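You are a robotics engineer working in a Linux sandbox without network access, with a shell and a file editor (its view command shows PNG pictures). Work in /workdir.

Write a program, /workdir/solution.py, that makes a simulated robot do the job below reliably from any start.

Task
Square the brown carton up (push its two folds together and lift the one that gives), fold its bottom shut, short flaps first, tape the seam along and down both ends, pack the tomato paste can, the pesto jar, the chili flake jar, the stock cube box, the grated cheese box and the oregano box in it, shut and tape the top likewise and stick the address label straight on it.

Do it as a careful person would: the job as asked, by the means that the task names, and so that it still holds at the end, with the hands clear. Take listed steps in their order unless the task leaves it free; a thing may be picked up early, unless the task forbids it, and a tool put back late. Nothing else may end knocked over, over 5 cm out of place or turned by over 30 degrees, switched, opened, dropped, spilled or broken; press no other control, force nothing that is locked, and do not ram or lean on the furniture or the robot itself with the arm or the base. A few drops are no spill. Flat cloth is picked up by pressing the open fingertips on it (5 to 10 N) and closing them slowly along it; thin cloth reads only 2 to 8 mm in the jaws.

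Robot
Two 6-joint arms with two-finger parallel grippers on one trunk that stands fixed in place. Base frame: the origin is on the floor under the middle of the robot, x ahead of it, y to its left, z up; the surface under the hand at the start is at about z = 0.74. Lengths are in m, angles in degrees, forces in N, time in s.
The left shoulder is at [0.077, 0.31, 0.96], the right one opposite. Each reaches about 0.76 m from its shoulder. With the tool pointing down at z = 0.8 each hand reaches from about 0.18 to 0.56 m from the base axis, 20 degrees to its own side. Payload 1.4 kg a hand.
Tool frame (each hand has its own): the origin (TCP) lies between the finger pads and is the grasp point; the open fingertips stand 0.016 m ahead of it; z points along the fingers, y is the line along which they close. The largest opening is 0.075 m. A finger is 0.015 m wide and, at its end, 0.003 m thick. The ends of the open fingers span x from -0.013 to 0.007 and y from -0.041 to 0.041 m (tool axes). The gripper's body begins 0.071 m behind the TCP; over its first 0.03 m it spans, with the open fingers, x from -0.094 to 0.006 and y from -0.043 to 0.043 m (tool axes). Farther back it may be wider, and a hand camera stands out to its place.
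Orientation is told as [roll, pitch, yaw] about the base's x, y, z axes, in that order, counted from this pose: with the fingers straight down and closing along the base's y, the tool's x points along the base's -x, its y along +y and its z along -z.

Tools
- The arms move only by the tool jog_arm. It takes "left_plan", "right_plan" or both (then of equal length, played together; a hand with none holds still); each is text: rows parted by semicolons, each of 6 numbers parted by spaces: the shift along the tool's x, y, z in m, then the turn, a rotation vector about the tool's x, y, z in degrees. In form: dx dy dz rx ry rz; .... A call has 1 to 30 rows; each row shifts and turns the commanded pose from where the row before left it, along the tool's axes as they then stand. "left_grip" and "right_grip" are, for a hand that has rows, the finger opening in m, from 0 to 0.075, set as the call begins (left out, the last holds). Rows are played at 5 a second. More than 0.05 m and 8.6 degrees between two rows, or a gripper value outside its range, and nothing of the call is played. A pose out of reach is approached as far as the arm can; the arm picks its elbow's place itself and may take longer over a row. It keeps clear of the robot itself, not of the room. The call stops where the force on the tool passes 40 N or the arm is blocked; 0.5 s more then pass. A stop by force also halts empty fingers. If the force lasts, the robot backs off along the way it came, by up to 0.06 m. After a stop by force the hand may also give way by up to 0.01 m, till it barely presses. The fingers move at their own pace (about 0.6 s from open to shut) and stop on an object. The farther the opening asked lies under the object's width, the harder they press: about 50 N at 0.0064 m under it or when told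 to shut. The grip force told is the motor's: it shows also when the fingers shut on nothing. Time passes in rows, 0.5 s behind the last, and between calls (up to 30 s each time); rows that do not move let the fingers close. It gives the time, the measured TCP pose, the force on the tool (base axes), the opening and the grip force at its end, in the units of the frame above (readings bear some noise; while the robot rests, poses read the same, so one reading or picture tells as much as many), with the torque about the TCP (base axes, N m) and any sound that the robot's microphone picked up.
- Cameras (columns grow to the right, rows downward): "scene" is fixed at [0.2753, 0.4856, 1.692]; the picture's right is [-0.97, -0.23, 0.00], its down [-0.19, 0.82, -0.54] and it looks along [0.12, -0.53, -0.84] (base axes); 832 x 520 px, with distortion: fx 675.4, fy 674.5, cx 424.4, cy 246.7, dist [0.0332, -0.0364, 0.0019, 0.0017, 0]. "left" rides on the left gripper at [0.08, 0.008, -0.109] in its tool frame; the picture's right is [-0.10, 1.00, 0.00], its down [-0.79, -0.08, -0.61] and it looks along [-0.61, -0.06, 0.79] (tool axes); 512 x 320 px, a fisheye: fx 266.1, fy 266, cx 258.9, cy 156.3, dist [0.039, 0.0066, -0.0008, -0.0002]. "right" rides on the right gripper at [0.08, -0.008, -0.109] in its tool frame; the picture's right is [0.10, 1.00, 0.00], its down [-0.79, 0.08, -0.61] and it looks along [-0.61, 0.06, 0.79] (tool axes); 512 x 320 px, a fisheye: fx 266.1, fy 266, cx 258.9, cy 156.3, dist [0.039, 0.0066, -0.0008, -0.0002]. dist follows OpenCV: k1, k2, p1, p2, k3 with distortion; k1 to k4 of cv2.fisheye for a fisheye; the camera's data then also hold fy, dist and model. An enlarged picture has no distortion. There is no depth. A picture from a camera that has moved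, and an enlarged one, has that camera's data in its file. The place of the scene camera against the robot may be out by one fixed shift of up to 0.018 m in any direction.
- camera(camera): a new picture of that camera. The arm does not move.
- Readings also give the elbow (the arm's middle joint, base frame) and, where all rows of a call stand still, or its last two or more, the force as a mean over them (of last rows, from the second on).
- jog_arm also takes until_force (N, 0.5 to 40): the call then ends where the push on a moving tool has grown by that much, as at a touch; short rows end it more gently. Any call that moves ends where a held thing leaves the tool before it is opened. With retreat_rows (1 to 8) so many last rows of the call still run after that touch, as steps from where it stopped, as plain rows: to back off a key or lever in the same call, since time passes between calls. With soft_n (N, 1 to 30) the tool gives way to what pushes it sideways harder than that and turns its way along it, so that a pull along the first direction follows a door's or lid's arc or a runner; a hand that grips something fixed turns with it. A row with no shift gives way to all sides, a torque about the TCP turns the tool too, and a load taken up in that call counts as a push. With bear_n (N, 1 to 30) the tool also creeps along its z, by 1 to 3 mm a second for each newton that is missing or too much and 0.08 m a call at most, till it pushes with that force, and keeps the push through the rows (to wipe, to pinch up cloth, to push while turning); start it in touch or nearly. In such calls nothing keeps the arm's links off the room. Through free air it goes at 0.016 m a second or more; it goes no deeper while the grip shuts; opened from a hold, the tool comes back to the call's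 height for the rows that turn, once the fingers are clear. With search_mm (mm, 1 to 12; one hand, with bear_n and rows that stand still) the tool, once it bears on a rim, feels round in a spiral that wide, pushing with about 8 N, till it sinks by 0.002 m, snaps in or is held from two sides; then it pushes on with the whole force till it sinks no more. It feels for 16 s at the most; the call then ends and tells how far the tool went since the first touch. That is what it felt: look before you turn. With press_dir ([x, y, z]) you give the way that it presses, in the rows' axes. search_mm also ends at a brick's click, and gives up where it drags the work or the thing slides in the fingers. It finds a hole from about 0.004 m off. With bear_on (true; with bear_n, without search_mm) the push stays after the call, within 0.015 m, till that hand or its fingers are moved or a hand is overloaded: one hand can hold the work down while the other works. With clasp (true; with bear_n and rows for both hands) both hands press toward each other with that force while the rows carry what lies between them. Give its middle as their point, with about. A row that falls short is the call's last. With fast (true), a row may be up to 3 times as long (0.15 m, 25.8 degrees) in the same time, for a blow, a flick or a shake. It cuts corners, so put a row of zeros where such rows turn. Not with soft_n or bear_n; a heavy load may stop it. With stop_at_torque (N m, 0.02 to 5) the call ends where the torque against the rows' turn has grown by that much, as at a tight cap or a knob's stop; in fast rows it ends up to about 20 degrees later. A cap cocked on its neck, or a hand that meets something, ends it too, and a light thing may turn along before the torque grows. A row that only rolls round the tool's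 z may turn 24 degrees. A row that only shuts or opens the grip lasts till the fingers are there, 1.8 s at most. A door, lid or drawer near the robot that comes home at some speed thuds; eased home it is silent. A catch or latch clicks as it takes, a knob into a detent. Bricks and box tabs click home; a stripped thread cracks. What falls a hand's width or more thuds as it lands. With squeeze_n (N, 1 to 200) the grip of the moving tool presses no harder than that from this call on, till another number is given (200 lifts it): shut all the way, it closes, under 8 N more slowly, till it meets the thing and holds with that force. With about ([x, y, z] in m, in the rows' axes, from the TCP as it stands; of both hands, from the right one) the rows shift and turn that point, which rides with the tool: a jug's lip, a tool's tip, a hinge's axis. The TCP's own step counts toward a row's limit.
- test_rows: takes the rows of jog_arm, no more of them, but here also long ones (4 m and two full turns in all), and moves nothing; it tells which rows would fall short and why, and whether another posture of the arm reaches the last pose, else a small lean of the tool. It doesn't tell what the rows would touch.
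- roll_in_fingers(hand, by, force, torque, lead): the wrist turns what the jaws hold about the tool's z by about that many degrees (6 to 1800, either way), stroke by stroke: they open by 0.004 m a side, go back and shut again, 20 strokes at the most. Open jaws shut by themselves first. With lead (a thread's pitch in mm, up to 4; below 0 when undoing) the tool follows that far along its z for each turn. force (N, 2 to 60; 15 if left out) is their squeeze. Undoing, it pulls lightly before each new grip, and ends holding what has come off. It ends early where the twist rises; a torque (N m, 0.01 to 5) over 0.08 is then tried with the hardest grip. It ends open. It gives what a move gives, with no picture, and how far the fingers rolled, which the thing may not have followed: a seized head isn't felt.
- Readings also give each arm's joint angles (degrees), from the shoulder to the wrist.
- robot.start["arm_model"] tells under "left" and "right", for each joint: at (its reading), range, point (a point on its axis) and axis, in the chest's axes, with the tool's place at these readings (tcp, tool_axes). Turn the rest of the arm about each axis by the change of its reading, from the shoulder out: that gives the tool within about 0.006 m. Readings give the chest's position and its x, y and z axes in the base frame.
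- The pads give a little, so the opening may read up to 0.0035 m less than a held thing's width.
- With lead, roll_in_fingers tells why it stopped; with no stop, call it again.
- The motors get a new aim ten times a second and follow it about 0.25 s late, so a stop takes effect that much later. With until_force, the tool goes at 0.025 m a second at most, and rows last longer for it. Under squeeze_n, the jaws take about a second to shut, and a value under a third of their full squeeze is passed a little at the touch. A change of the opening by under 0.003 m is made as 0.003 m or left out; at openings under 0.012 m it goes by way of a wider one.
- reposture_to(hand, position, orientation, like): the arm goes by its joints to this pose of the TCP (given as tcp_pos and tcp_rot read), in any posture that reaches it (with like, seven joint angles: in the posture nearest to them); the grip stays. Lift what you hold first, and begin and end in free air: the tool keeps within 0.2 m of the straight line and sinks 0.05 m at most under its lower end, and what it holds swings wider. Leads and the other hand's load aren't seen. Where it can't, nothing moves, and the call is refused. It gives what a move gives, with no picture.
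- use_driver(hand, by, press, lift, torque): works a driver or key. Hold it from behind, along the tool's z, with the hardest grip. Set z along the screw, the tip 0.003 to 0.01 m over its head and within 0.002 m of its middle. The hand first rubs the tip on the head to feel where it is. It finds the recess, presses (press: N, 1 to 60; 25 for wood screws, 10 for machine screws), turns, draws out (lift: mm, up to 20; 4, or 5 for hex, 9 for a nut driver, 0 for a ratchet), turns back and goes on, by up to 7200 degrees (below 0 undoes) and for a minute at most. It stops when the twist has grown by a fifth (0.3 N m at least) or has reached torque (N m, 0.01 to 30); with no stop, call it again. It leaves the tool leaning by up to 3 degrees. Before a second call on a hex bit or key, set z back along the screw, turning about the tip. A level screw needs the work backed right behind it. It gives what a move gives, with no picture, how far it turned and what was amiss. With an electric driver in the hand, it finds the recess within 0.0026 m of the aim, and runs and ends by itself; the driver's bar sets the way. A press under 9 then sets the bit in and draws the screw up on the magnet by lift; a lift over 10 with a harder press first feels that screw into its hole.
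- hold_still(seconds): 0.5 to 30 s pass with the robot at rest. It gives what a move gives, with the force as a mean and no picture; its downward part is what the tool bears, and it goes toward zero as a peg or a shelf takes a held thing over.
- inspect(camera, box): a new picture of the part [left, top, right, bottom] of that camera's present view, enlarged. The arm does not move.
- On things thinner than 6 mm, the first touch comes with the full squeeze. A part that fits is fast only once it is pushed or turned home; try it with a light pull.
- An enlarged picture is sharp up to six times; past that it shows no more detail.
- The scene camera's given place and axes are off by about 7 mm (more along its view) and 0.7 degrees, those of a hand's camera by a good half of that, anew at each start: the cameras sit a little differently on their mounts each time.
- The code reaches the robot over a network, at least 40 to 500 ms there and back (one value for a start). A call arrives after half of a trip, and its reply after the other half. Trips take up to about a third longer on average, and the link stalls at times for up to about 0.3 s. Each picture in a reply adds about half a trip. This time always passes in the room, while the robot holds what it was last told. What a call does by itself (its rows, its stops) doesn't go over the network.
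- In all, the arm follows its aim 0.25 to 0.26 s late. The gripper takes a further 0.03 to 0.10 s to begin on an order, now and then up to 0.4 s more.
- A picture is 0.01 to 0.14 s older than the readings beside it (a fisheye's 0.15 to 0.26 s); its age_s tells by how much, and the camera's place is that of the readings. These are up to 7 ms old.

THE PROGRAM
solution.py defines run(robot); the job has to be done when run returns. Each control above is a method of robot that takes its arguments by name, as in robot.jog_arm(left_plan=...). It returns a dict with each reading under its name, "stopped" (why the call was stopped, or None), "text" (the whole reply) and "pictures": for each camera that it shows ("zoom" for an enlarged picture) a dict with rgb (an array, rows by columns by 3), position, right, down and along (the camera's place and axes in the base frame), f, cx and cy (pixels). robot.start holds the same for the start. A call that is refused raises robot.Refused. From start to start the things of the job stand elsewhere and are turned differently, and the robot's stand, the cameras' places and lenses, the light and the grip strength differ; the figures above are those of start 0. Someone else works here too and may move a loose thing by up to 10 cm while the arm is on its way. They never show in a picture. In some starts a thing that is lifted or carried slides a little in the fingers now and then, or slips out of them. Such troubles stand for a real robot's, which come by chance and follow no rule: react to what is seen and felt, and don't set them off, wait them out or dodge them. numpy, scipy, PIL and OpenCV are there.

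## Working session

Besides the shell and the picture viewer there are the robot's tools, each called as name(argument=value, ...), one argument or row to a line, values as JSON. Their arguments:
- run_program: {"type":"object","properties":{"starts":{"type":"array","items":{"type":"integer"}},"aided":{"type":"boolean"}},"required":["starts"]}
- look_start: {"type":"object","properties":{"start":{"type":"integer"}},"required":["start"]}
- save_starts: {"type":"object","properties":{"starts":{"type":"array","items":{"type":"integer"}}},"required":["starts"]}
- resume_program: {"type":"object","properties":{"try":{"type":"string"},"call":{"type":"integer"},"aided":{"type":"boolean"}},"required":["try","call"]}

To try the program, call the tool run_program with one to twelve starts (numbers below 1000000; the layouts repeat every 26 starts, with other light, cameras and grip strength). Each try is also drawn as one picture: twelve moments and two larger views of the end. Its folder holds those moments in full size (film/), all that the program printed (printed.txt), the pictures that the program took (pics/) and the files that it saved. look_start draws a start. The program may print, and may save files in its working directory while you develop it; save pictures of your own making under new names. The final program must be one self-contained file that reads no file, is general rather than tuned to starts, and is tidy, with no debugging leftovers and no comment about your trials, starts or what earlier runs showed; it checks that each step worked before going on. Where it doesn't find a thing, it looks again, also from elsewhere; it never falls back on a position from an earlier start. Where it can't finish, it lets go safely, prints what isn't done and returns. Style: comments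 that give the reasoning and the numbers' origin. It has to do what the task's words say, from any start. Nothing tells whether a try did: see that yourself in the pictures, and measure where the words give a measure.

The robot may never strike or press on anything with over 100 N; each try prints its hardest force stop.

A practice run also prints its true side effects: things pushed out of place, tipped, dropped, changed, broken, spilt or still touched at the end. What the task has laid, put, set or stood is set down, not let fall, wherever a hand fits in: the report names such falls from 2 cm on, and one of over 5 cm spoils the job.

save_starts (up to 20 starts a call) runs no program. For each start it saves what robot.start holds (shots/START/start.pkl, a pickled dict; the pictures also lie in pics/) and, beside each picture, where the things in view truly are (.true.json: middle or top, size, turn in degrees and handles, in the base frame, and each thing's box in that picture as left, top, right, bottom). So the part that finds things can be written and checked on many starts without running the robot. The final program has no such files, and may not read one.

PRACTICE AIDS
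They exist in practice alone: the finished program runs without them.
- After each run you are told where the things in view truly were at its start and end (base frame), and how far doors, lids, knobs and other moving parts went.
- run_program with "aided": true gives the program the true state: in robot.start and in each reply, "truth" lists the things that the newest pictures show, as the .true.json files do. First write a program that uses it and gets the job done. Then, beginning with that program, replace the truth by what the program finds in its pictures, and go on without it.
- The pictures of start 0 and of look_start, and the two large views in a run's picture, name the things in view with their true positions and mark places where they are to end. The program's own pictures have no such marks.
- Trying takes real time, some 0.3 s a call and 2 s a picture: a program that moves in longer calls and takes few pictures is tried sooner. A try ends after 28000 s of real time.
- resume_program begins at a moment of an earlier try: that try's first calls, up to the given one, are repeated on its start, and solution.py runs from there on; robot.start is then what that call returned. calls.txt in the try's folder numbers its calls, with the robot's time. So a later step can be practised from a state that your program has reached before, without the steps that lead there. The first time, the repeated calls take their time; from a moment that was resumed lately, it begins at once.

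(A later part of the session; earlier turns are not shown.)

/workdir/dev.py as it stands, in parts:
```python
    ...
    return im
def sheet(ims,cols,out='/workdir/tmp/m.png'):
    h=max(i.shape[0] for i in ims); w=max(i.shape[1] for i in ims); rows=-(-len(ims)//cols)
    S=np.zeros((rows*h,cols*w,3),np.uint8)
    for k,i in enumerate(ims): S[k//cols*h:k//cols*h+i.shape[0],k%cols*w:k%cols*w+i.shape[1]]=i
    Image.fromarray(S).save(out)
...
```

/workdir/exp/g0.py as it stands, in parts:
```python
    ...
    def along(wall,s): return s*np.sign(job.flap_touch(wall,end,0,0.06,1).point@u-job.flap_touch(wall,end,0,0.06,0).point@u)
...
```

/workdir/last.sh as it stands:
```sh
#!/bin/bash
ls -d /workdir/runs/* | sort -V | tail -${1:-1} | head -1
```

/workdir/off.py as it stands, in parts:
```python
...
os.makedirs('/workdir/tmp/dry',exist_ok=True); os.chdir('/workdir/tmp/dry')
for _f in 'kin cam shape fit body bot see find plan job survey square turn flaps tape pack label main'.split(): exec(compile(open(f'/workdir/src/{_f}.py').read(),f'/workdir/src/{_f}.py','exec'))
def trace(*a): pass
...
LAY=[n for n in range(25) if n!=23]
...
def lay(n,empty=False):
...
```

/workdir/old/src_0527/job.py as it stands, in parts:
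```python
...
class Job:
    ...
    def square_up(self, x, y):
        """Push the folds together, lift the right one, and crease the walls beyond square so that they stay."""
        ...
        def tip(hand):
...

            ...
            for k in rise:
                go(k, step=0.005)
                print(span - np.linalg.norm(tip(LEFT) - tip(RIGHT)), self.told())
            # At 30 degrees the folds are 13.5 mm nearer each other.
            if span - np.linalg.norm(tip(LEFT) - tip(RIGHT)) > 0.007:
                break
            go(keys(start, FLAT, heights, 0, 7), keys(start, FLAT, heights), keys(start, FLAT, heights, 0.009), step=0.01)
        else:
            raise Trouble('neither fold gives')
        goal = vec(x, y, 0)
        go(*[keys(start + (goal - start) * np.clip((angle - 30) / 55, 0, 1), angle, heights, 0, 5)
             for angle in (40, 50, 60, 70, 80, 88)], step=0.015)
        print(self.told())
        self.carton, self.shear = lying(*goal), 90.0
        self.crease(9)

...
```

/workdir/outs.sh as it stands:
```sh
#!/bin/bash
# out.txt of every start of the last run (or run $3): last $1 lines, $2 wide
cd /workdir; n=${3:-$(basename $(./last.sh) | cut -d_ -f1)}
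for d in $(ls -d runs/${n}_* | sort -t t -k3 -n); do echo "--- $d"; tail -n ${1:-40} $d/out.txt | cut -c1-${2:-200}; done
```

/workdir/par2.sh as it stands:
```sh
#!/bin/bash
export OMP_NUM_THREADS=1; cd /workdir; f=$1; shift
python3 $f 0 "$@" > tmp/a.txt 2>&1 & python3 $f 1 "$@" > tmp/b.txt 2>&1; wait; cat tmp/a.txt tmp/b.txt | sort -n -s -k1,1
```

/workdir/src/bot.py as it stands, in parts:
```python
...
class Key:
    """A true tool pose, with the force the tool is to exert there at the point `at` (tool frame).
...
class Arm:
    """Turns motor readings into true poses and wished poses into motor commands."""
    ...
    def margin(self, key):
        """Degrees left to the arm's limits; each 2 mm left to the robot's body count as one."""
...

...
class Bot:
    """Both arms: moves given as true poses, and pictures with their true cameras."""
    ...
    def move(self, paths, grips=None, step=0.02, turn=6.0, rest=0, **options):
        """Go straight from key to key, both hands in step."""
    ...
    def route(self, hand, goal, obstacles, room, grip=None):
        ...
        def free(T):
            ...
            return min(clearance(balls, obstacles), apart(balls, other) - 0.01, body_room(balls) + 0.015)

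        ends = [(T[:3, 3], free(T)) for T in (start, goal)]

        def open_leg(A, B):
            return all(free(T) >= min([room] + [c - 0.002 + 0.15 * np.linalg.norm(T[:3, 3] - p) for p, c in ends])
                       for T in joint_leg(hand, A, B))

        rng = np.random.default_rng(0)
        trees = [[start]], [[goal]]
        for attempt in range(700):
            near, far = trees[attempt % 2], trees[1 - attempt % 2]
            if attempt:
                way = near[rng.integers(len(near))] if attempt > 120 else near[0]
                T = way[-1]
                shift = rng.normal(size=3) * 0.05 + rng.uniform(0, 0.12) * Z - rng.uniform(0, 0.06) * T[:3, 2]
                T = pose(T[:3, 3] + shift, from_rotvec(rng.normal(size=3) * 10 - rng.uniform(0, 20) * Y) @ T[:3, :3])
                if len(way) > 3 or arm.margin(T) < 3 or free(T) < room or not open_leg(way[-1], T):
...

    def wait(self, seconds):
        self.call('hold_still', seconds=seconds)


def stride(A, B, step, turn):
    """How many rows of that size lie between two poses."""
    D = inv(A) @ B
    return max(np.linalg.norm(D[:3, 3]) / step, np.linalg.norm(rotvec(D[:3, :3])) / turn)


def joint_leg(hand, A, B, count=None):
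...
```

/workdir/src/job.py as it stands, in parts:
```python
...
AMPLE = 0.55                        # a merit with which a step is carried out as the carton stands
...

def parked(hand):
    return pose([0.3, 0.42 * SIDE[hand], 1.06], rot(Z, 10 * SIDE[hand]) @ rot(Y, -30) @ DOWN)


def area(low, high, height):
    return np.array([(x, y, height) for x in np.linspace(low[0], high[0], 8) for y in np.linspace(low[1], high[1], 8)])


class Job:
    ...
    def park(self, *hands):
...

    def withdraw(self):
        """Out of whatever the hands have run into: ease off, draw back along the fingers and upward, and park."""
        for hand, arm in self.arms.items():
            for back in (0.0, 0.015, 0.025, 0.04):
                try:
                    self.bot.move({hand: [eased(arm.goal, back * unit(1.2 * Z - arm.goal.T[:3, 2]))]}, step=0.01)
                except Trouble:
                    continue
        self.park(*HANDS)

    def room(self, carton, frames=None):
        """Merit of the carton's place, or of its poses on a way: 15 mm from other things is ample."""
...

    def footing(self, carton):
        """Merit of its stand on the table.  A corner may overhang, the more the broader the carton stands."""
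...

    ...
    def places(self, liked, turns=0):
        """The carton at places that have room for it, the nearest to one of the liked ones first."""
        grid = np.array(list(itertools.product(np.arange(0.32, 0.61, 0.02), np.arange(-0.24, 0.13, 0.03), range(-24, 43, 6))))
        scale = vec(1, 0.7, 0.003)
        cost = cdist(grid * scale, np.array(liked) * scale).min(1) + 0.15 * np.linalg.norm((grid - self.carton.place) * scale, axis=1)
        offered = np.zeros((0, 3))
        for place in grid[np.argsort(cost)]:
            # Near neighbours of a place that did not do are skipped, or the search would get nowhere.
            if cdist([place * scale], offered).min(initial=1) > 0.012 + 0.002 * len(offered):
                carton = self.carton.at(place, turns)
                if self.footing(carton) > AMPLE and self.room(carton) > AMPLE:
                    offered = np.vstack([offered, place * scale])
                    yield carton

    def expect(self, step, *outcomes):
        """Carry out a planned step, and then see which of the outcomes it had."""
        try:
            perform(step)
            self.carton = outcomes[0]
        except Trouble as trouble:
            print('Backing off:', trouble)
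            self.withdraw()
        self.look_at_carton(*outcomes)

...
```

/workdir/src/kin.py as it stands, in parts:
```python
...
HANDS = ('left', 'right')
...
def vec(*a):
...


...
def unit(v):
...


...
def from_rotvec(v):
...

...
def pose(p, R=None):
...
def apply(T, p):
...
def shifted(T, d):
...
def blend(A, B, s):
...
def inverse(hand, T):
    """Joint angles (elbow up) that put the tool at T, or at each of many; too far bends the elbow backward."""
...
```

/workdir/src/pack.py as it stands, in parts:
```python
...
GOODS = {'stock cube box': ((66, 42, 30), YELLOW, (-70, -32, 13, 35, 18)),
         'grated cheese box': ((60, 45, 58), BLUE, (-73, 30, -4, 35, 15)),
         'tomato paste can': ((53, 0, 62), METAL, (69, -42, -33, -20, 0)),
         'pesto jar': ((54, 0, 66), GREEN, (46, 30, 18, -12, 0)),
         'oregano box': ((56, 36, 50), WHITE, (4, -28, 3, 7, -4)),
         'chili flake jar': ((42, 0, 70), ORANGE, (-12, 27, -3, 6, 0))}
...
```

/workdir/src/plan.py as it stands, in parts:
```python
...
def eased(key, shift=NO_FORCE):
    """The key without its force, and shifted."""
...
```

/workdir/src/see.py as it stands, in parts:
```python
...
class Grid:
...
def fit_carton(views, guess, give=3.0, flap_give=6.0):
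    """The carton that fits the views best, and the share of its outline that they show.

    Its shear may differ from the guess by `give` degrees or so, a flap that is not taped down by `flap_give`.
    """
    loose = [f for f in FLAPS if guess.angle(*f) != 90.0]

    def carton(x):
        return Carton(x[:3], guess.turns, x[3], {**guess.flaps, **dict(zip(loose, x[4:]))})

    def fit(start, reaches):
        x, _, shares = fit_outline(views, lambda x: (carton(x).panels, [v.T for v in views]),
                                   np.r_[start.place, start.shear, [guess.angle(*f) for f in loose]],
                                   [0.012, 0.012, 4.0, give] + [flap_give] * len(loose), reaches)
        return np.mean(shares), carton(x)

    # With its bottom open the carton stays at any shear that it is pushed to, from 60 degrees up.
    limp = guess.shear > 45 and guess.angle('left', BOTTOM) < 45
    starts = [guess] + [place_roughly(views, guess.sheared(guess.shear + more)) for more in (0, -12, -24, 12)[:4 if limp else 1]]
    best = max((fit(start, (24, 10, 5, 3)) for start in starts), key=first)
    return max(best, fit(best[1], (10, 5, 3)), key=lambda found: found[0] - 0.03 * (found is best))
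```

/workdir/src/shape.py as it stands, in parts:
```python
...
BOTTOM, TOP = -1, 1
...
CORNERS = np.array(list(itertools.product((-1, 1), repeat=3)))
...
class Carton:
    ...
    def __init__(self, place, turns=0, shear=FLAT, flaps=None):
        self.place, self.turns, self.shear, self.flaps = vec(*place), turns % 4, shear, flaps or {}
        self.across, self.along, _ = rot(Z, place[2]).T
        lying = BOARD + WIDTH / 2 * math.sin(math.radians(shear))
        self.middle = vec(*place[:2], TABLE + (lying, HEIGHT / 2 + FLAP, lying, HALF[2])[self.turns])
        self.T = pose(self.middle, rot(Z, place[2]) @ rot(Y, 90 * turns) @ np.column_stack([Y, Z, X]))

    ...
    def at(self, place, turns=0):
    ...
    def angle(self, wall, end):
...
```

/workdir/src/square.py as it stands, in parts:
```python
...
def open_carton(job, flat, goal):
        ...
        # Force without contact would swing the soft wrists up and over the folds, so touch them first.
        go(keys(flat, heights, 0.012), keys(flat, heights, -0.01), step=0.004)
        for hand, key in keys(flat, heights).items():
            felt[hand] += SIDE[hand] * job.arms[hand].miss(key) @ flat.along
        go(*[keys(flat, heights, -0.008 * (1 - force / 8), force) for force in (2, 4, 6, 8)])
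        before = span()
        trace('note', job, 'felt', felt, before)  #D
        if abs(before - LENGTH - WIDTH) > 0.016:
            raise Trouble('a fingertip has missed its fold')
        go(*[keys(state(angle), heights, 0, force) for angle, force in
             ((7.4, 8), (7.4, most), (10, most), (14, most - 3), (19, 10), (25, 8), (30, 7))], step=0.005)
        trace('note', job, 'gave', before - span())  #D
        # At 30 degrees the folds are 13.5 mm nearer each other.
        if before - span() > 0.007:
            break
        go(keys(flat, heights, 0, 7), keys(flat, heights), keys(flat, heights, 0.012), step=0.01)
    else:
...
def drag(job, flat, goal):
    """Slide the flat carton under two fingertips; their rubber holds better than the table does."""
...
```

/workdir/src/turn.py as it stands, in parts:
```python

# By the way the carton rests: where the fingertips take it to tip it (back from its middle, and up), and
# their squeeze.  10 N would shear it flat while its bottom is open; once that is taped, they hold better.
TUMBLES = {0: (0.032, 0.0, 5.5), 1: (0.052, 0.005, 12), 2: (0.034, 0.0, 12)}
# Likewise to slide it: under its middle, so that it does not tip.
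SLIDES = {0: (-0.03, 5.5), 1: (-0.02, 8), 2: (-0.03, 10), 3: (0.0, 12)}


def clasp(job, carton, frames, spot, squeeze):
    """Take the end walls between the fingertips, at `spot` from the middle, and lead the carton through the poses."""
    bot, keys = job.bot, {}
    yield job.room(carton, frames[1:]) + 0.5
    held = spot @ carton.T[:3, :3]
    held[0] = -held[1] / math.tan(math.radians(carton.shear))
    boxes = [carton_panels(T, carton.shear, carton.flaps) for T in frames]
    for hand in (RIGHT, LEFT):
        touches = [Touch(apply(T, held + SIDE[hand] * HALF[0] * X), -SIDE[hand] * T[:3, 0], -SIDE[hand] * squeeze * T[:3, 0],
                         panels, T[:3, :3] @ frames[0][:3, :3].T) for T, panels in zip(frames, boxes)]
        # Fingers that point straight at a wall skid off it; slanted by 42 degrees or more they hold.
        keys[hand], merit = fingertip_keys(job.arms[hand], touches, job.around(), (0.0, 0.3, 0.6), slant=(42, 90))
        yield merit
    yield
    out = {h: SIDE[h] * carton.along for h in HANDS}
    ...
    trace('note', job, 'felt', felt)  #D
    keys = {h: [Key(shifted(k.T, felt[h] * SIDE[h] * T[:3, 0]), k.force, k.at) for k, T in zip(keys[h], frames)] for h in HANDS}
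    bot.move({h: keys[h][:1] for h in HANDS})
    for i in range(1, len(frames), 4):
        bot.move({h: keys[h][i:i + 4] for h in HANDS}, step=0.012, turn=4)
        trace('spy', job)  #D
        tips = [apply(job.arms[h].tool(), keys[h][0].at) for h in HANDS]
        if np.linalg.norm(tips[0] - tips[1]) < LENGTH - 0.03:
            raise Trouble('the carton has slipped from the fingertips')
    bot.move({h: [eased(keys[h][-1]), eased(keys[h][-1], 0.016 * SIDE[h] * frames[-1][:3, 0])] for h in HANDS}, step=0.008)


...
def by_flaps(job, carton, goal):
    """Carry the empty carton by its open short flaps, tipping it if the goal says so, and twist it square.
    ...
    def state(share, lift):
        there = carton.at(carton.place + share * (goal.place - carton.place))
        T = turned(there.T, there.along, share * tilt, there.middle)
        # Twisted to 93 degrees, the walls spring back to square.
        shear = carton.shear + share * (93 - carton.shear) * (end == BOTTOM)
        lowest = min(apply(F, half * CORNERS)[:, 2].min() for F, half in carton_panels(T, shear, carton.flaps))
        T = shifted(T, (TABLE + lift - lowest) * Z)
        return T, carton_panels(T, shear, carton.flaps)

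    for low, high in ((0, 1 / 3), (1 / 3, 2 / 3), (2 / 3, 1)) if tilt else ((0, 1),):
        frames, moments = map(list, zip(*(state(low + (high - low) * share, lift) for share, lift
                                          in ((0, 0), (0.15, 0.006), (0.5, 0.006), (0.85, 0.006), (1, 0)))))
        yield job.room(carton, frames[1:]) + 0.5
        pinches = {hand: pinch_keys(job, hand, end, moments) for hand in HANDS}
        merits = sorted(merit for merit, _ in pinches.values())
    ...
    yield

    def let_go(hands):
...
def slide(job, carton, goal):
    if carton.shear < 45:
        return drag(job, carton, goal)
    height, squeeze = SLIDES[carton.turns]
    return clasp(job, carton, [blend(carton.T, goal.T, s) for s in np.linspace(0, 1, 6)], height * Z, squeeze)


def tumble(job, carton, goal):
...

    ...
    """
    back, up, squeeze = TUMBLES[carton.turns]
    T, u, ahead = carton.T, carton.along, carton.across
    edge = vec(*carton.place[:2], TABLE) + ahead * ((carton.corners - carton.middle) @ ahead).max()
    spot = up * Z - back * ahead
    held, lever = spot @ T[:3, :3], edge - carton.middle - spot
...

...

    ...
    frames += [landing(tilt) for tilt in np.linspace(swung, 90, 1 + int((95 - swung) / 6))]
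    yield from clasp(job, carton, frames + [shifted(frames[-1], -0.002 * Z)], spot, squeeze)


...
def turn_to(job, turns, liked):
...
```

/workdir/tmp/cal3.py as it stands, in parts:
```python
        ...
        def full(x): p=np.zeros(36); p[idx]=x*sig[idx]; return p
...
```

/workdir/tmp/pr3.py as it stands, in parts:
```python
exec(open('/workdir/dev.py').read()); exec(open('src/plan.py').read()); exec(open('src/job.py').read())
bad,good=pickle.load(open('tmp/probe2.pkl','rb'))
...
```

run_program(
  starts=[7,12],
  aided=true,
)

```text
start 7: the program ran to its end; ended at 411 s after 164 calls; force stops 0; side effects: none; picture: runs/089_start7/film.png
truly, at the start (base frame, m): brown carton middle [0.451, -0.115, 0.742], turned -85.0 degrees; tomato paste can middle [0.545, 0.136, 0.78], turned 83.0 degrees; brown carton inside top [0.407, -0.119, 0.828], turned -85.0 degrees; pesto jar middle [0.447, 0.14, 0.782], turned 88.0 degrees; chili flake jar middle [0.349, 0.143, 0.784], turned 93.0 degrees; stock cube box middle [0.548, 0.236, 0.764], turned 87.0 degrees; grated cheese box middle [0.45, 0.24, 0.778], turned 92.0 degrees; oregano box middle [0.352, 0.243, 0.774], turned 86.0 degrees; address label middle [0.608, -0.493, 0.815], turned -89.0 degrees; brown carton front bottom flap middle [0.357, -0.123, 0.742], turned to 0.0 degrees (shut 90.0, open 0.0); brown carton left bottom flap middle [0.358, -0.088, 0.749], turned to 0.0 degrees (shut 90.0, open 0.0); brown carton back bottom flap middle [0.373, -0.293, 0.752], turned to 0.0 degrees (shut 90.0, open 0.0); brown carton left wall middle [0.448, -0.08, 0.749], turned to 2.0 degrees (shut 90.0, open 0.0); brown carton back wall middle [0.467, -0.284, 0.752], turned to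 178.0 degrees (shut 90.0, open 0.0); brown carton left top flap middle [0.537, -0.072, 0.749], turned to 0.0 degrees (shut 90.0, open 0.0); brown carton front top flap middle [0.544, -0.106, 0.742], turned to 0.0 degrees (shut 90.0, open 0.0)
truly, at the end (base frame, m): brown carton middle [0.434, -0.127, 0.876], turned -20.0 degrees; tomato paste can middle [0.545, 0.136, 0.78], turned 83.0 degrees; pesto jar middle [0.447, 0.14, 0.782], turned 88.0 degrees; chili flake jar middle [0.349, 0.143, 0.784], turned 93.0 degrees; stock cube box middle [0.548, 0.236, 0.764], turned 87.0 degrees; grated cheese box middle [0.45, 0.24, 0.778], turned 92.0 degrees; oregano box middle [0.352, 0.243, 0.774], turned 86.0 degrees; address label middle [0.608, -0.493, 0.815], turned -89.0 degrees; brown carton front bottom flap middle [0.434, -0.126, 0.97], turned to 0.5 degrees (shut 90.0, open 0.0); brown carton left bottom flap middle [0.387, -0.029, 0.966], turned to 1.1 degrees (shut 90.0, open 0.0); brown carton left wall middle [0.386, -0.028, 0.876], turned to 59.4 degrees (shut 90.0, open 0.0); brown carton back bottom flap middle [0.566, -0.015, 0.97], turned to 0.0 degrees (shut 90.0, open 0.0); brown carton right bottom flap middle [0.613, -0.112, 0.966], turned to 1.3 degrees (shut 90.0, open 0.0); brown carton front top flap middle [0.434, -0.126, 0.783], turned to 0.6 degrees (shut 90.0, open 0.0); brown carton back wall middle [0.566, -0.015, 0.876], turned to 120.6 degrees (shut 90.0, open 0.0); brown carton left top flap middle [0.386, -0.028, 0.787], turned to 0.0 degrees (shut 90.0, open 0.0)
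truly, parts that move: brown carton front bottom flap turns from 90 (shut) to 0 (open) degrees: 0 at the start, 0 to 0.5 on the way, 0.5 at the end; brown carton left bottom flap turns from 90 (shut) to 0 (open) degrees: 0 at the start, 0 to 2.1 on the way, 1.1 at the end; brown carton back bottom flap turns from 90 (shut) to 0 (open) degrees: 0 at the start, 0 to 0 on the way, 0 at the end; brown carton left wall turns from 90 (shut) to 0 (open) degrees: 2 at the start, 2 to 135.1 on the way, 59.4 at the end; brown carton back wall turns from 90 (shut) to 0 (open) degrees: 178 at the start, 45 to 178 on the way, 120.6 at the end; brown carton left top flap turns from 90 (shut) to 0 (open) degrees: 0 at the start, 0 to 0 on the way, 0 at the end; brown carton front top flap turns from 90 (shut) to 0 (open) degrees: 0 at the start, 0 to 0.6 on the way, 0.6 at the end; brown carton back top flap turns from 90 (shut) to 0 (open) degrees: 0 at the start, 0 to 0 on the way, 0 at the end

start 12: the program ran to its end; ended at 265 s after 109 calls; force stops 0; side effects: parcel back top is still touched; picture: runs/089_start12/film.png
truly, at the start (base frame, m): brown carton middle [0.463, 0.03, 0.742], turned -65.0 degrees; tomato paste can middle [0.362, 0.371, 0.78], turned -94.0 degrees; brown carton inside top [0.422, 0.011, 0.828], turned -65.0 degrees; pesto jar middle [0.46, 0.373, 0.782], turned -89.0 degrees; chili flake jar middle [0.558, 0.374, 0.784], turned -84.0 degrees; stock cube box middle [0.364, 0.271, 0.764], turned -90.0 degrees; grated cheese box middle [0.462, 0.273, 0.778], turned -85.0 degrees; oregano box middle [0.56, 0.274, 0.774], turned -91.0 degrees; address label middle [0.554, -0.37, 0.815], turned -80.0 degrees; brown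 carton left bottom flap middle [0.366, 0.024, 0.749], turned to 0.0 degrees (shut 90.0, open 0.0); brown carton front bottom flap middle [0.377, -0.01, 0.742], turned to 0.0 degrees (shut 90.0, open 0.0); brown carton back bottom flap middle [0.448, -0.164, 0.752], turned to 0.0 degrees (shut 90.0, open 0.0); brown carton left wall middle [0.448, 0.062, 0.749], turned to 2.0 degrees (shut 90.0, open 0.0); brown carton back wall middle [0.534, -0.125, 0.752], turned to 178.0 degrees (shut 90.0, open 0.0); goods board middle [0.461, 0.323, 0.744], turned -89.0 degrees; brown carton left top flap middle [0.53, 0.099, 0.749], turned to 0.0 degrees (shut 90.0, open 0.0)
truly, at the end (base frame, m): brown carton middle [0.409, 0.352, 0.818], turned -81.0 degrees; brown carton inside top [0.366, 0.334, 0.904], turned -81.0 degrees; chili flake jar middle [0.628, 0.359, 0.766], turned -107.0 degrees; stock cube box middle [0.364, 0.271, 0.764], turned -90.0 degrees; grated cheese box middle [0.463, 0.316, 0.778], turned -82.0 degrees; oregano box middle [0.518, 0.328, 0.774], turned -89.0 degrees; address label middle [0.554, -0.37, 0.815], turned -80.0 degrees; brown carton back wall middle [0.423, 0.259, 0.963], turned to 116.2 degrees (shut 90.0, open 0.0); brown carton right wall middle [0.435, 0.186, 0.874], turned to 63.8 degrees (shut 90.0, open 0.0); brown carton back top flap middle [0.515, 0.274, 0.961], turned to 3.8 degrees (shut 90.0, open 0.0); brown carton right top flap middle [0.524, 0.201, 0.875], turned to 0.0 degrees (shut 90.0, open 0.0); brown carton back bottom flap middle [0.33, 0.244, 0.963], turned to -1.0 degrees (shut 90.0, open 0.0); brown carton right bottom flap middle [0.346, 0.173, 0.873], turned to 0.0 degrees (shut 90.0, open 0.0); red tape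 gun middle [0.398, -0.466, 0.778], turned 86.0 degrees; brown carton front top flap middle [0.502, 0.367, 0.82], turned to 1.3 degrees (shut 90.0, open 0.0); label feeder middle [0.58, -0.365, 0.777], turned -80.0 degrees
truly, parts that move: brown carton left bottom flap turns from 90 (shut) to 0 (open) degrees: 0 at the start, -3 to 1 on the way, -3 at the end; brown carton front bottom flap turns from 90 (shut) to 0 (open) degrees: 0 at the start, 0 to 1 on the way, 1 at the end; brown carton back bottom flap turns from 90 (shut) to 0 (open) degrees: 0 at the start, -1 to 0 on the way, -1 at the end; brown carton left wall turns from 90 (shut) to 0 (open) degrees: 2 at the start, 2 to 135 on the way, 105.3 at the end; brown carton back wall turns from 90 (shut) to 0 (open) degrees: 178 at the start, 45 to 178 on the way, 116.2 at the end; brown carton left top flap turns from 90 (shut) to 0 (open) degrees: 0 at the start, 0 to 0 on the way, 0 at the end; brown carton right bottom flap turns from 90 (shut) to 0 (open) degrees: -0 at the start, -0 to -0 on the way, 0 at the end; brown carton front top flap turns from 90 (shut) to 0 (open) degrees: 0 at the start, 0 to 1.3 on the way, 1.3 at the end
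```

```bash
cd /workdir && ./outs.sh 50 170
```

```text
--- runs/089_start7
64 LOOK 95,95 k0 497,-210,-0 sh1 0,-1,-0,0/0,-1,-1,-0 | true k0 498,-209,0 sh2 0,0,0,0/0,0,-1,-0 t0
64 opening (0.497,-0.21,-0.154) 0.875
67 close look (-0.00207,0.000922,1.19) {(20,10) (12,30)}
69 floor (0.742,0.741)
71 felt {-0.00306 -0.00288} 0.403
72 gave 0.0122
83 LOOK 75,17 k0 501,-219,-0 sh87 -2,3,3,0/0,-1,0,1 | true k0 501,-220,1 sh87 -2,0,0,-0/0,0,0,1 t0
== square call 83 t 175 cpu 14
83 tip_over (0.501,-0.219,-0.0767) 0.902
83 tumble (0.501,-0.219,-0.0767) (0.44,-0.09,18) 0.902
86 pinch left 2.6 (1.31,-0.582,-1.54)
88   spy k0 486,-175,9 sh87 0,0,0,-0/0,0,0,1 t30 2,0,0 0,-1,-1
91 pinch right 2.5 (-1.34,-0.858,-0.264)
96 pinch left 2.5 (0.479,0.395,-0.428)
97   spy k0 470,-134,15 sh89 0,1,0,2/0,-1,0,1 t59 6,-1,3 3,-2,5
102 pinch left 2.5 (1.44,-2.03,-2.43)
107 pinch right 2.5 (-0.189,-1.53,0.00612)
108   spy k0 459,-94,22 sh90 0,1,0,2/0,-1,0,1 t87 9,-5,3 9,-3,12
114 LOOK 79,21 k1 480,-91,21 sh90 1,-0,0,1/-1,-2,1,2 | true k1 477,-87,22 sh90 0,1,0,1/-1,-2,1,0 t0
== up call 114 t 241 cpu 18
114 fold (0.48,-0.0906,20.9) -0.221
114 slide (0.42,-0.09,12) 0.468
118 felt {-0.00415 -0.00122}
120   spy k1 458,-94,34 sh60 0,1,0,1/-1,0,1,0 t0 -1,-17,17 -15,9,4
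121   spy k1 450,-94,33 sh60 1,1,0,1/1,0,1,0 t0 -2,-17,16 -15,8,5
125 LOOK 82,81 k1 451,-98,34 sh64 0,-1,0,1/6,-4,-1,0 | true k1 450,-94,33 sh60 0,1,0,1/6,0,-1,0 t0
125 fold (0.451,-0.0978,33.6) -0.295
125 slide (0.46,-0.12,12) 0.468
Backing off: the fingertips met no carton
143 LOOK 15,56 k1 469,-100,45 sh66 2,-1,-0,7/7,1,-0,2 | true k1 477,-88,52 sh59 0,1,0,1/7,1,-0,2 t0
146 LOOK 20,80 k1 480,-89,52 sh58 -1,-1,-0,1/1,1,-1,-0 | true k1 477,-88,52 sh59 0,1,0,1/1,0,-1,-0 t0
146 fold (0.48,-0.0887,52.1) -0.259
146 slide (0.44,-0.09,6) 0.423
Backing off: the fingertips met no carton
164 LOOK 20,90 k1 502,-69,70 sh59 -0,1,-2,1/1,0,2,-0 | true k1 500,-71,70 sh59 0,1,0,1/1,0,2,-0 t0
164 fold (0.502,-0.0688,69.9) -0.767
FAILED Traceback (most recent call last):
  File "solution.py", line 2326, in run
    try: f(robot)
         ~^^^^^^^
  File "solution.py", line 2347, in run
    fold_till_set(job,fold,[(0.44,-0.1,18)],SHORT,BOTTOM,80,SHORT,BOTTOM,147); save(job,'short')
    ~~~~~~~~~~~~~^^^^^^^^^^^^^^^^^^^^^^^^^^^^^^^^^^^^^^^^^^^^^^^^^^^^^^^^^^^^
  File "solution.py", line 2006, in fold_till_set
    job.do(step, liked, *arguments)
    ~~~~~~^^^^^^^^^^^^^^^^^^^^^^^^^
  File "solution.py", line 1437, in do
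    raise Trouble('the arms find no way to do it')
<run_path>.Trouble: the arms find no way to do it

--- runs/089_start12
[edge 85][instruction 71][tape 72][label 54 e2,0][gun 45 e-1,0][chili 58 e-1,3][grated 60 e1,2][pesto 62 e-1,2][stock 63 e1,2][tomato 33 e2,1][oregano 48 e-1,3][goods 30 
== survey call 52 t 117 cpu 10
52 opening (0.498,-0.0465,24.9) 0.35
52 slide (0.5,-0.06,0) 0.801
64 LOOK 98,96 k0 511,-62,1 sh2 1,-1,1,-0/1,-2,-2,-1 | true k0 511,-62,1 sh2 0,0,0,0/1,0,-2,-1 t0
64 opening (0.511,-0.0618,0.812) 0.583
67 close look (-0.00538,-0.00316,0.993) {(20,0) (12,30)}
69 floor (0.741,0.741)
71 felt {-0.00278 -0.00152} 0.404
72 gave 0.000943
75 felt {-0.00365 -0.000919} 0.404
76 gave 0.0121
87 LOOK 86,5 k0 515,-61,-0 sh92 -1,2,0,-0/0,0,0,1 | true k0 515,-63,-0 sh92 -1,0,0,0/0,0,0,1 t0
== square call 87 t 202 cpu 14
87 tip_over (0.515,-0.0614,-0.368) 0.971
87 tumble (0.515,-0.0614,-0.368) (0.44,-0.09,18) 0.971
91 pinch left 2.6 (-0.194,0.668,-2.33)
Backing off: no free way for the right hand to [ 0.35 -0.18  0.81]
103 LOOK 5,3 k1 371,-297,19 sh92 -1,2,-1,-0/0,0,1,1 | true k1 411,302,-5 sh80 -1,2,-1,0/0,0,0,0 t92
106 LOOK 3,4 k0 468,-62,9 sh93 -1,2,-1,-0/0,-1,3,1 | true k0 411,303,-5 sh80 1,2,-1,0/0,-1,0,0 t5
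109 LOOK 5,6 k0 465,122,5 sh69 -1,2,0,-0/0,0,0,2 | true k0 416,305,9 sh64 -1,2,-1,0/0,0,4,0 t7
FAILED ^^^^^^^^^^^^^^^^^^^^^^^^^^^^^^^^^^^^^^^^^
  File "solution.py", line 1438, in do
    perform(plan)
    ~~~~~~~^^^^^^
  File "solution.py", line 1278, in perform
    for _ in step:
             ^^^^
  File "solution.py", line 1875, in tip_over
    job.expect(step, goal, carton.at((carton.place + goal.place) / 2))
    ~~~~~~~~~~^^^^^^^^^^^^^^^^^^^^^^^^^^^^^^^^^^^^^^^^^^^^^^^^^^^^^^^^
  File "solution.py", line 1417, in expect
    self.look_at_carton(*outcomes)
    ~~~~~~~~~~~~~~~~~~~^^^^^^^^^^^
  File "solution.py", line 1393, in look_at_carton
    raise Trouble('the carton does not stand in any way that was foreseen')
<run_path>.Trouble: the carton does not stand in any way that was foreseen
```

```bash
cd /workdir && cat >> off.py <<'EOF'
def plot(job,cartons=(),label='',S=400):
    im=np.full((int(0.75*S),int(1.3*S),3),255,np.uint8)
    px=lambda p:np.rint(np.column_stack([(0.55-p[:,1])*S,(0.87-p[:,0])*S])).astype(np.int32)
    for v in np.arange(-0.7,0.6,0.1): cv2.line(im,*map(tuple,px(vec([0,v,0],[1,v,0]))),(235,235,235) if abs(v)>0.01 else (180,180,180))
    for v in np.arange(0.2,0.9,0.1): cv2.line(im,*map(tuple,px(vec([v,-1,0],[v,1,0]))),(235,235,235) if abs(v-0.5)>0.01 else (180,180,180))
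    cv2.line(im,*map(tuple,px(vec([job.table_edge,-1,0],[job.table_edge,1,0]))),(0,0,0))
    for n,(T,h) in job.things.items():
        h=h if h[1] else vec(h[0],h[0],h[2])*0.9
        cv2.polylines(im,[cv2.convexHull(px(apply(T,h*CORNERS)))],True,(255,0,0) if n in GOODS else (0,0,200))
    for C,col in zip(cartons,((200,120,0),(0,160,0),(160,0,160),(0,160,160))): cv2.polylines(im,[cv2.convexHull(px(C.corners))],True,col)
    cv2.putText(im,str(label),(4,16),0,0.5,(0,0,0)); return im
def sheet(ims,cols,out='/workdir/tmp/m.png'):
    h=max(i.shape[0] for i in ims); w=max(i.shape[1] for i in ims); rows=-(-len(ims)//cols)
    S=np.zeros((rows*(h+2),cols*(w+2),3),np.uint8)
    for k,i in enumerate(ims): S[k//cols*(h+2):k//cols*(h+2)+i.shape[0],k%cols*(w+2):k%cols*(w+2)+i.shape[1]]=i
    cv2.imwrite(out,S[...,::-1])
EOF
cat > tmp/p4.py <<'EOF'
exec(open('/workdir/off.py').read())
sheet([plot(j,[j.carton],n,S=290) for n in LAY for j in [lay(n)]],4)
EOF
python3 tmp/p4.py
```

```text
(no output)
```

View /workdir/tmp/m.png

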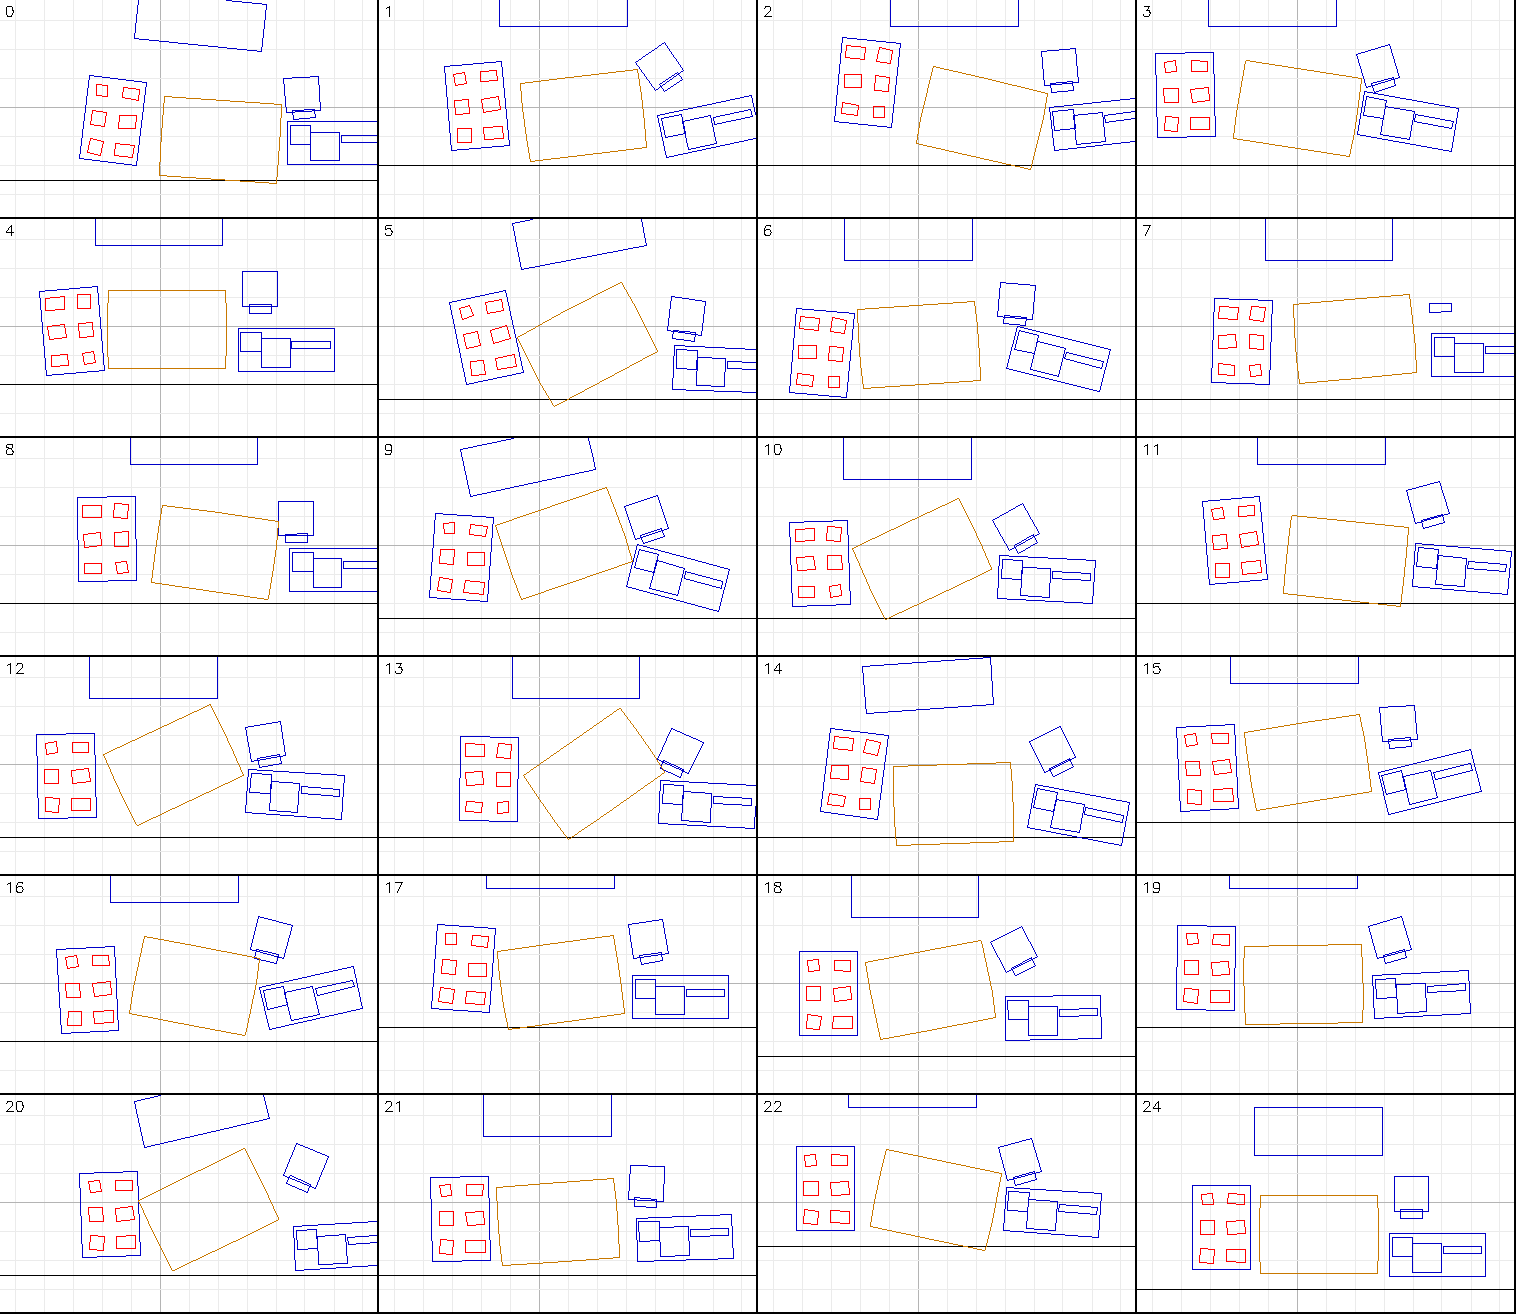

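```bash
cd /workdir && python3 - <<'EOF'
s=open('src/turn.py').read()
s=s.replace("""((0, 0), (0.15, 0.006), (0.5, 0.006), (0.85, 0.006), (1, 0))""","""((0, 0), (0.1, 0.014), (0.5, 0.014), (0.97, 0.014), (1, 0))""")
s=s.replace("""        return drag(job, carton, goal)
""","""        return drag(job, carton, goal)
    if carton.limp:
        return by_flaps(job, carton, goal)
""")
s=s.replace('''# By the way the carton rests: where the fingertips take it to tip it (back from its middle, and up), and
# their squeeze.  10 N would shear it flat while its bottom is open; once that is taped, they hold better.
TUMBLES = {0: (0.032, 0.0, 5.5), 1: (0.052, 0.005, 12), 2: (0.034, 0.0, 12)}
# Likewise to slide it: under its middle, so that it does not tip.
SLIDES = {0: (-0.03, 5.5), 1: (-0.02, 8), 2: (-0.03, 10), 3: (0.0, 12)}
''','''# By the way the carton rests: how far above its middle the fingertips take it to slide it, and their squeeze.
SLIDES = {1: (-0.02, 8), 2: (-0.03, 10), 3: (0.0, 14)}
''')
s=s.replace("""    back, up, squeeze = TUMBLES[carton.turns]
""","").replace("spot = up * Z - back * ahead","spot = 0.005 * Z - 0.052 * ahead").replace("[shifted(frames[-1], -0.002 * Z)], spot, squeeze)","[shifted(frames[-1], -0.002 * Z)], spot, 14)")
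s=s.replace("""    held[0] = -held[1] / math.tan(math.radians(carton.shear))
""","")
s=s.replace("shear = carton.shear + share * (93 - carton.shear) * (end == BOTTOM)","shear = carton.shear + share * (93 - carton.shear) * carton.limp")
open('src/turn.py','w').write(s)
s=open('src/shape.py').read()
s=s.replace("""        self.across, self.along, _""","""        self.limp = self.angle('left', BOTTOM) < 45         # nothing keeps it from shearing yet
        self.across, self.along, _""")
open('src/shape.py','w').write(s)
s=open('src/see.py').read()
s=s.replace("limp = guess.shear > 45 and guess.angle('left', BOTTOM) < 45","limp = guess.limp and guess.shear > 45")
open('src/see.py','w').write(s)
s=open('src/job.py').read()
old=s[s.index("        for hand, arm in self.arms.items():\n            for back in"):s.index("        self.park(*HANDS)\n\n    def room")]
new='''        for hand, arm in self.arms.items():
            for back in (0.0, 0.015, 0.025, 0.04):
                # Fingers that are shut on a flap would drag the carton along.
                grip = {hand: 0.02} if arm.load is None and arm.grip == 0 and arm.gap > 0.0015 else None
                try:
                    self.bot.move({hand: [eased(arm.goal, back * unit(Z - 1.2 * arm.goal.T[:3, 2]))]}, grip, step=0.01, rest=2)
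                except Trouble:
                    continue
'''
s=s.replace(old,new)
old=s[s.index("                carton = self.carton.at(place, turns)\n"):s.index("    def expect")]
new='''                carton = max((self.carton.at(place + y * Y, turns) for y in (0, 0.012, -0.012)), key=lambda c: min(self.room(c), 2))
                if self.footing(carton) > AMPLE and self.room(carton) > AMPLE:
                    offered = np.vstack([offered, place * scale])
                    yield carton

'''
s=s.replace(old,new)
open('src/job.py','w').write(s)
EOF
cat > dry.py <<'EOF'
# dry run header: the real steps, routes and reach checks, with no robot and all sensing taken as fine
import re
_src=open('/workdir/off.py').read()
SENSED=['the fingertips met no carton','a fingertip has missed its fold','neither fold gives','the carton has slipped','the fingers have missed']
def _open(f):
    s=open(f).read()
    for m in SENSED: s=re.sub(r"raise Trouble\('%s.*"%m,'pass',s)
    return s
exec(_src.replace("compile(open(f'/workdir/src/{_f}.py').read()","compile(_open(f'/workdir/src/{_f}.py')"))
def _follow(self,aims,grips=None,*a,**k):
    for h,g in (grips or {}).items(): self.arms[h].grip=self.arms[h].gap=g
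    for h,q in aims.items(): self.arms[h].aim=q[-1]
    self.n=getattr(self,'n',0)+1
Bot.follow=_follow; Bot.wait=lambda s,t:None; Bot.picture=lambda s,*a:None
_tool=Arm.tool
Arm.tool=lambda self,q=None,error=None: self.goal.T if q is None and hasattr(self,'goal') else _tool(self,q,error)
Arm.holds=lambda s,w:True
def fit_carton(views,guess,*a): return 0.9,guess
NOTE={'slide','tumble'}
def trace(what,job,*a):
    if what=='note' and (a[0] in NOTE or len(a)==3 and isinstance(a[2],float) and np.shape(a[1])==(3,)):
        print(*['(%d,%d,%d)'%tuple(np.rint(x*[100,100,1])) if isinstance(x,np.ndarray) else '%.2f'%x if isinstance(x,float) else x[:5] for x in (a[0],a[-2],a[-1])],end='; ')
_print=print
def print(*a,**k): _print(*a,**{'end':' ',**k})
def dry(steps,layouts=None):
    for n in (layouts or [int(a) for a in sys.argv[2:]] or LAY)[int(sys.argv[1])::2]:
        job=lay(n); t0=time.time(); print(n)
        for h,arm in job.arms.items(): arm.goal=Key(parked(h))
        try: steps(job)
        except Trouble as t: print('TROUBLE',t)
        print('%.0fs'%(time.time()-t0),end='\n',flush=True)
EOF
cat > tmp/p1.py <<'EOF'
exec(open('/workdir/dry.py').read())
def steps(job):
    square_up(job); turn_to(job,1,[(0.42,-0.09,12)])
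dry(steps)
EOF
./par2.sh tmp/p1.py | cut -c1-330
```

```text
0 openi (39,-21,-4) -0.56; slide (42,-18,-24) 0.63; openi (42,-18,-24) 0.63; tip_o (45,-18,-24) 0.74; tumbl (42,-10,12) 0.74; 9s
1 openi (47,-15,7) 0.35; slide (46,-16,-18) 0.95; openi (46,-16,-18) 0.95; tip_o (46,-16,-18) 0.74; tumbl (42,-9,12) 0.74; 4s
2 openi (46,-22,-13) 0.93; tip_o (46,-22,-19) 0.74; tumbl (42,-9,12) 0.74; 2s
3 openi (50,0,-9) -0.94; slide (48,1,-18) 0.75; openi (48,1,-18) 0.75; tip_o (48,1,-18) 0.36; tumbl (42,-5,12) 0.36; Backing off: no free way for the left hand to [0.37 0.18 0.81] 30s
4 openi (49,-3,0) -1.43; slide (52,-3,12) 0.35; openi (52,-3,12) 0.35; tip_o (52,-3,12) 0.76; tumbl (42,-9,12) 0.76; 7s
5 openi (44,-17,28) 0.35; slide (50,-18,0) 0.95; openi (50,-18,0) 0.95; tip_o (50,-18,0) 0.83; tumbl (42,-9,12) 0.83; 3s
6 openi (44,0,4) -1.58; slide (46,-1,-18) 0.93; openi (46,-1,-18) 0.93; tip_o (46,-1,-18) 0.17; tumbl (42,-9,12) 0.17; Backing off: no free way for the left hand to [0.35 0.15 0.81] 23s
7 openi (46,-20,5) 0.35; slide (50,-21,0) 0.93; openi (50,-21,0) 0.93; tip_o (50,-21,0) 0.85; tumbl (42,-9,12) 0.85; 4s
8 openi (48,-19,-8) 0.35; slide (50,-17,0) 0.83; openi (50,-17,0) 0.90; tip_o (50,-17,0) 0.82; tumbl (42,-9,12) 0.82; 4s
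9 openi (51,-9,19) -2.07; slide (50,-8,0) 0.73; openi (50,-8,0) 0.84; tip_o (50,-8,0) 0.74; tumbl (42,-9,12) 0.74; 5s
10 openi (45,-1,25) 0.35; slide (50,-2,0) 0.93; openi (50,-2,0) 0.93; tip_o (50,-2,0) 0.74; tumbl (42,-9,12) 0.74; Backing off: no free way for the left hand to [0.34 0.1  0.86] 14s
11 openi (45,-17,-6) 0.02; slide (46,-17,-18) 0.93; openi (46,-17,-18) 0.93; tip_o (46,-17,-18) 0.74; tumbl (42,-9,12) 0.74; 5s
12 openi (50,-5,25) 0.35; slide (46,-5,-18) 0.95; openi (46,-5,-18) 0.95; tip_o (46,-5,-18) 0.71; tumbl (42,-9,12) 0.71; Backing off: no free way for the left hand to [0.35 0.12 0.81] 12s
13 openi (47,-19,35) 0.35; tip_o (49,-19,29) 0.74; tumbl (42,-10,12) 0.74; 8s
14 openi (36,-12,2) 0.35; slide (46,-13,-18) 0.91; openi (46,-13,-18) 0.91; tip_o (46,-13,-18) 0.74; tumbl (42,-9,12) 0.74; 4s
15 openi (51,-4,9) 0.93; tip_o (51,-4,3) 0.74; tumbl (42,-9,12) 0.74; Backing off: no free way for the right hand to [ 0.36 -0.17  0.81] 8s
16 openi (49,-12,-11) 0.11; slide (46,-11,-18) 0.95; openi (46,-11,-18) 0.95; tip_o (46,-11,-18) 0.74; tumbl (42,-9,12) 0.74; 7s
17 openi (50,-8,8) 0.94; tip_o (50,-8,2) 0.76; tumbl (44,-9,6) 0.76; 6s
18 openi (48,-4,11) 0.35; slide (46,-4,-18) 0.95; openi (46,-4,-18) 0.95; tip_o (46,-4,-18) 0.71; tumbl (42,-9,12) 0.71; Backing off: no free way for the left hand to [0.35 0.12 0.81] 11s
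19 openi (50,-2,1) -0.52; slide (46,-2,-12) 0.75; openi (46,-2,-12) 0.75; tip_o (46,-2,-18) 0.35; tumbl (44,-9,6) 0.35; Backing off: no free way for the left hand to [0.35 0.15 0.81] 29s
20 openi (48,-17,26) 0.35; slide (46,-19,-18) 0.96; openi (46,-19,-18) 0.96; tip_o (46,-19,-18) 0.74; tumbl (42,-10,12) 0.74; 5s
21 openi (43,-7,4) 0.35; slide (46,-7,-6) 0.57; openi (46,-7,-6) 0.57; tip_o (49,-7,-6) 0.74; tumbl (42,-9,12) 0.74; Backing off: no free way for the left hand to [0.33 0.07 0.86] 9s
22 openi (51,-6,-12) 0.90; tip_o (51,-6,-12) 0.74; tumbl (44,-9,6) 0.74; Backing off: no free way for the right hand to [ 0.32 -0.15  0.86] 9s
24 openi (39,-8,0) 0.33; slide (46,-8,0) 0.90; openi (46,-8,0) 0.90; tip_o (49,-8,-6) 0.74; tumbl (42,-9,12) 0.74; Backing off: no free way for the left hand to [0.33 0.06 0.86] 12s
```

```bash
cd /workdir && python3 - <<'EOF'
s=open('src/bot.py').read()
old=s[s.index("        rng = np.random.default_rng(0)\n        trees"):s.index("    def wait(")]
new='''        # Two trees of ways grow from the ends, mostly upward and towards an easy posture, till they can be joined.
        rng, trees = np.random.default_rng(0), ([[start]], [[goal]])
        for attempt in range(2500):
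            near, far = trees[attempt % 2], trees[1 - attempt % 2]
            if attempt:
                way = max((near[i] for i in rng.integers(len(near), size=2)), key=lambda w: w[-1][2, 3] - 0.04 * len(w))
                T, size = way[-1], rng.choice((0.35, 1.0))
                shift = rng.normal(size=3) * 0.04 + rng.uniform(0, 0.15) * Z - rng.uniform(0, 0.04) * T[:3, 2]
                R = blend(T, parked(hand), size * rng.uniform(0, 0.5))[:3, :3]
                T = pose(T[:3, 3] + size * shift, from_rotvec(rng.normal(size=3) * 10 * size) @ R)
                if arm.margin(T) < 3 or not is_open(T) or not open_leg(way[-1], T):
                    continue
                near.append(way + [T])
            here = inverse(hand, near[-1][-1])
            for way in sorted(far, key=lambda w: np.abs(inverse(hand, w[-1]) - here).max() - 300 * w[-1][2, 3])[:2] + far[:1]:
                if open_leg(near[-1][-1], way[-1]):
                    way = (near[-1] + way[::-1])[::1 - 2 * (attempt % 2)]
                    for i in range(len(way) - 2, 0, -1):
                        if open_leg(way[i - 1], way[i + 1]):
                            del way[i]
                    return way
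        return None

'''
s=s.replace(old,new)
old=s[s.index("        def open_leg(A, B):"):s.index("        # Two trees of ways")]
new='''        def is_open(T):
            return free(T) >= min([room] + [c - 0.002 + 0.1 * np.linalg.norm(T[:3, 3] - p) for p, c in ends])

        def open_leg(A, B):
            leg = joint_leg(hand, A, B)
            return all(map(is_open, leg[len(leg) // 2::-1][::4] + leg))

'''
s=s.replace(old,new)
j=open('src/job.py').read()
pk=j[j.index("def parked(hand):"):j.index("def area(low")]
j=j.replace(pk,''); open('src/job.py','w').write(j)
s=s.replace("def stride(A",pk+"def stride(A")
open('src/bot.py','w').write(s)
EOF
./par2.sh tmp/p1.py 3 6 10 12 15 18 19 21 22 24| cut -c1-330
```

```text
3 openi (50,0,-9) -0.94; slide (48,1,-18) 0.75; openi (48,1,-18) 0.75; tip_o (48,1,-18) 0.36; tumbl (42,-5,12) 0.36; 24s
6 openi (44,0,4) -1.58; slide (46,-1,-18) 0.93; openi (46,-1,-18) 0.93; tip_o (46,-1,-18) 0.17; tumbl (42,-9,12) 0.17; 23s
10 openi (45,-1,25) 0.35; slide (50,-2,0) 0.93; openi (50,-2,0) 0.93; tip_o (50,-2,0) 0.74; tumbl (42,-9,12) 0.74; 45s
12 openi (50,-5,25) 0.35; slide (46,-5,-18) 0.95; openi (46,-5,-18) 0.95; tip_o (46,-5,-18) 0.71; tumbl (42,-9,12) 0.71; 7s
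15 openi (51,-4,9) 0.93; tip_o (51,-4,3) 0.74; tumbl (42,-9,12) 0.74; 6s
18 openi (48,-4,11) 0.35; slide (46,-4,-18) 0.95; openi (46,-4,-18) 0.95; tip_o (46,-4,-18) 0.71; tumbl (42,-9,12) 0.71; 5s
19 openi (50,-2,1) -0.52; slide (46,-2,-12) 0.75; openi (46,-2,-12) 0.75; tip_o (46,-2,-18) 0.35; tumbl (44,-9,6) 0.35; 27s
21 openi (43,-7,4) 0.35; slide (46,-7,-6) 0.57; openi (46,-7,-6) 0.57; tip_o (49,-7,-6) 0.74; tumbl (42,-9,12) 0.74; Backing off: no free way for the left hand to [0.33 0.07 0.86] 39s
22 openi (51,-6,-12) 0.90; tip_o (51,-6,-12) 0.74; tumbl (44,-9,6) 0.74; Backing off: no free way for the right hand to [ 0.32 -0.15  0.86] 38s
24 openi (39,-8,0) 0.33; slide (46,-8,0) 0.90; openi (46,-8,0) 0.90; tip_o (49,-8,-6) 0.74; tumbl (42,-9,12) 0.74; 28s
```

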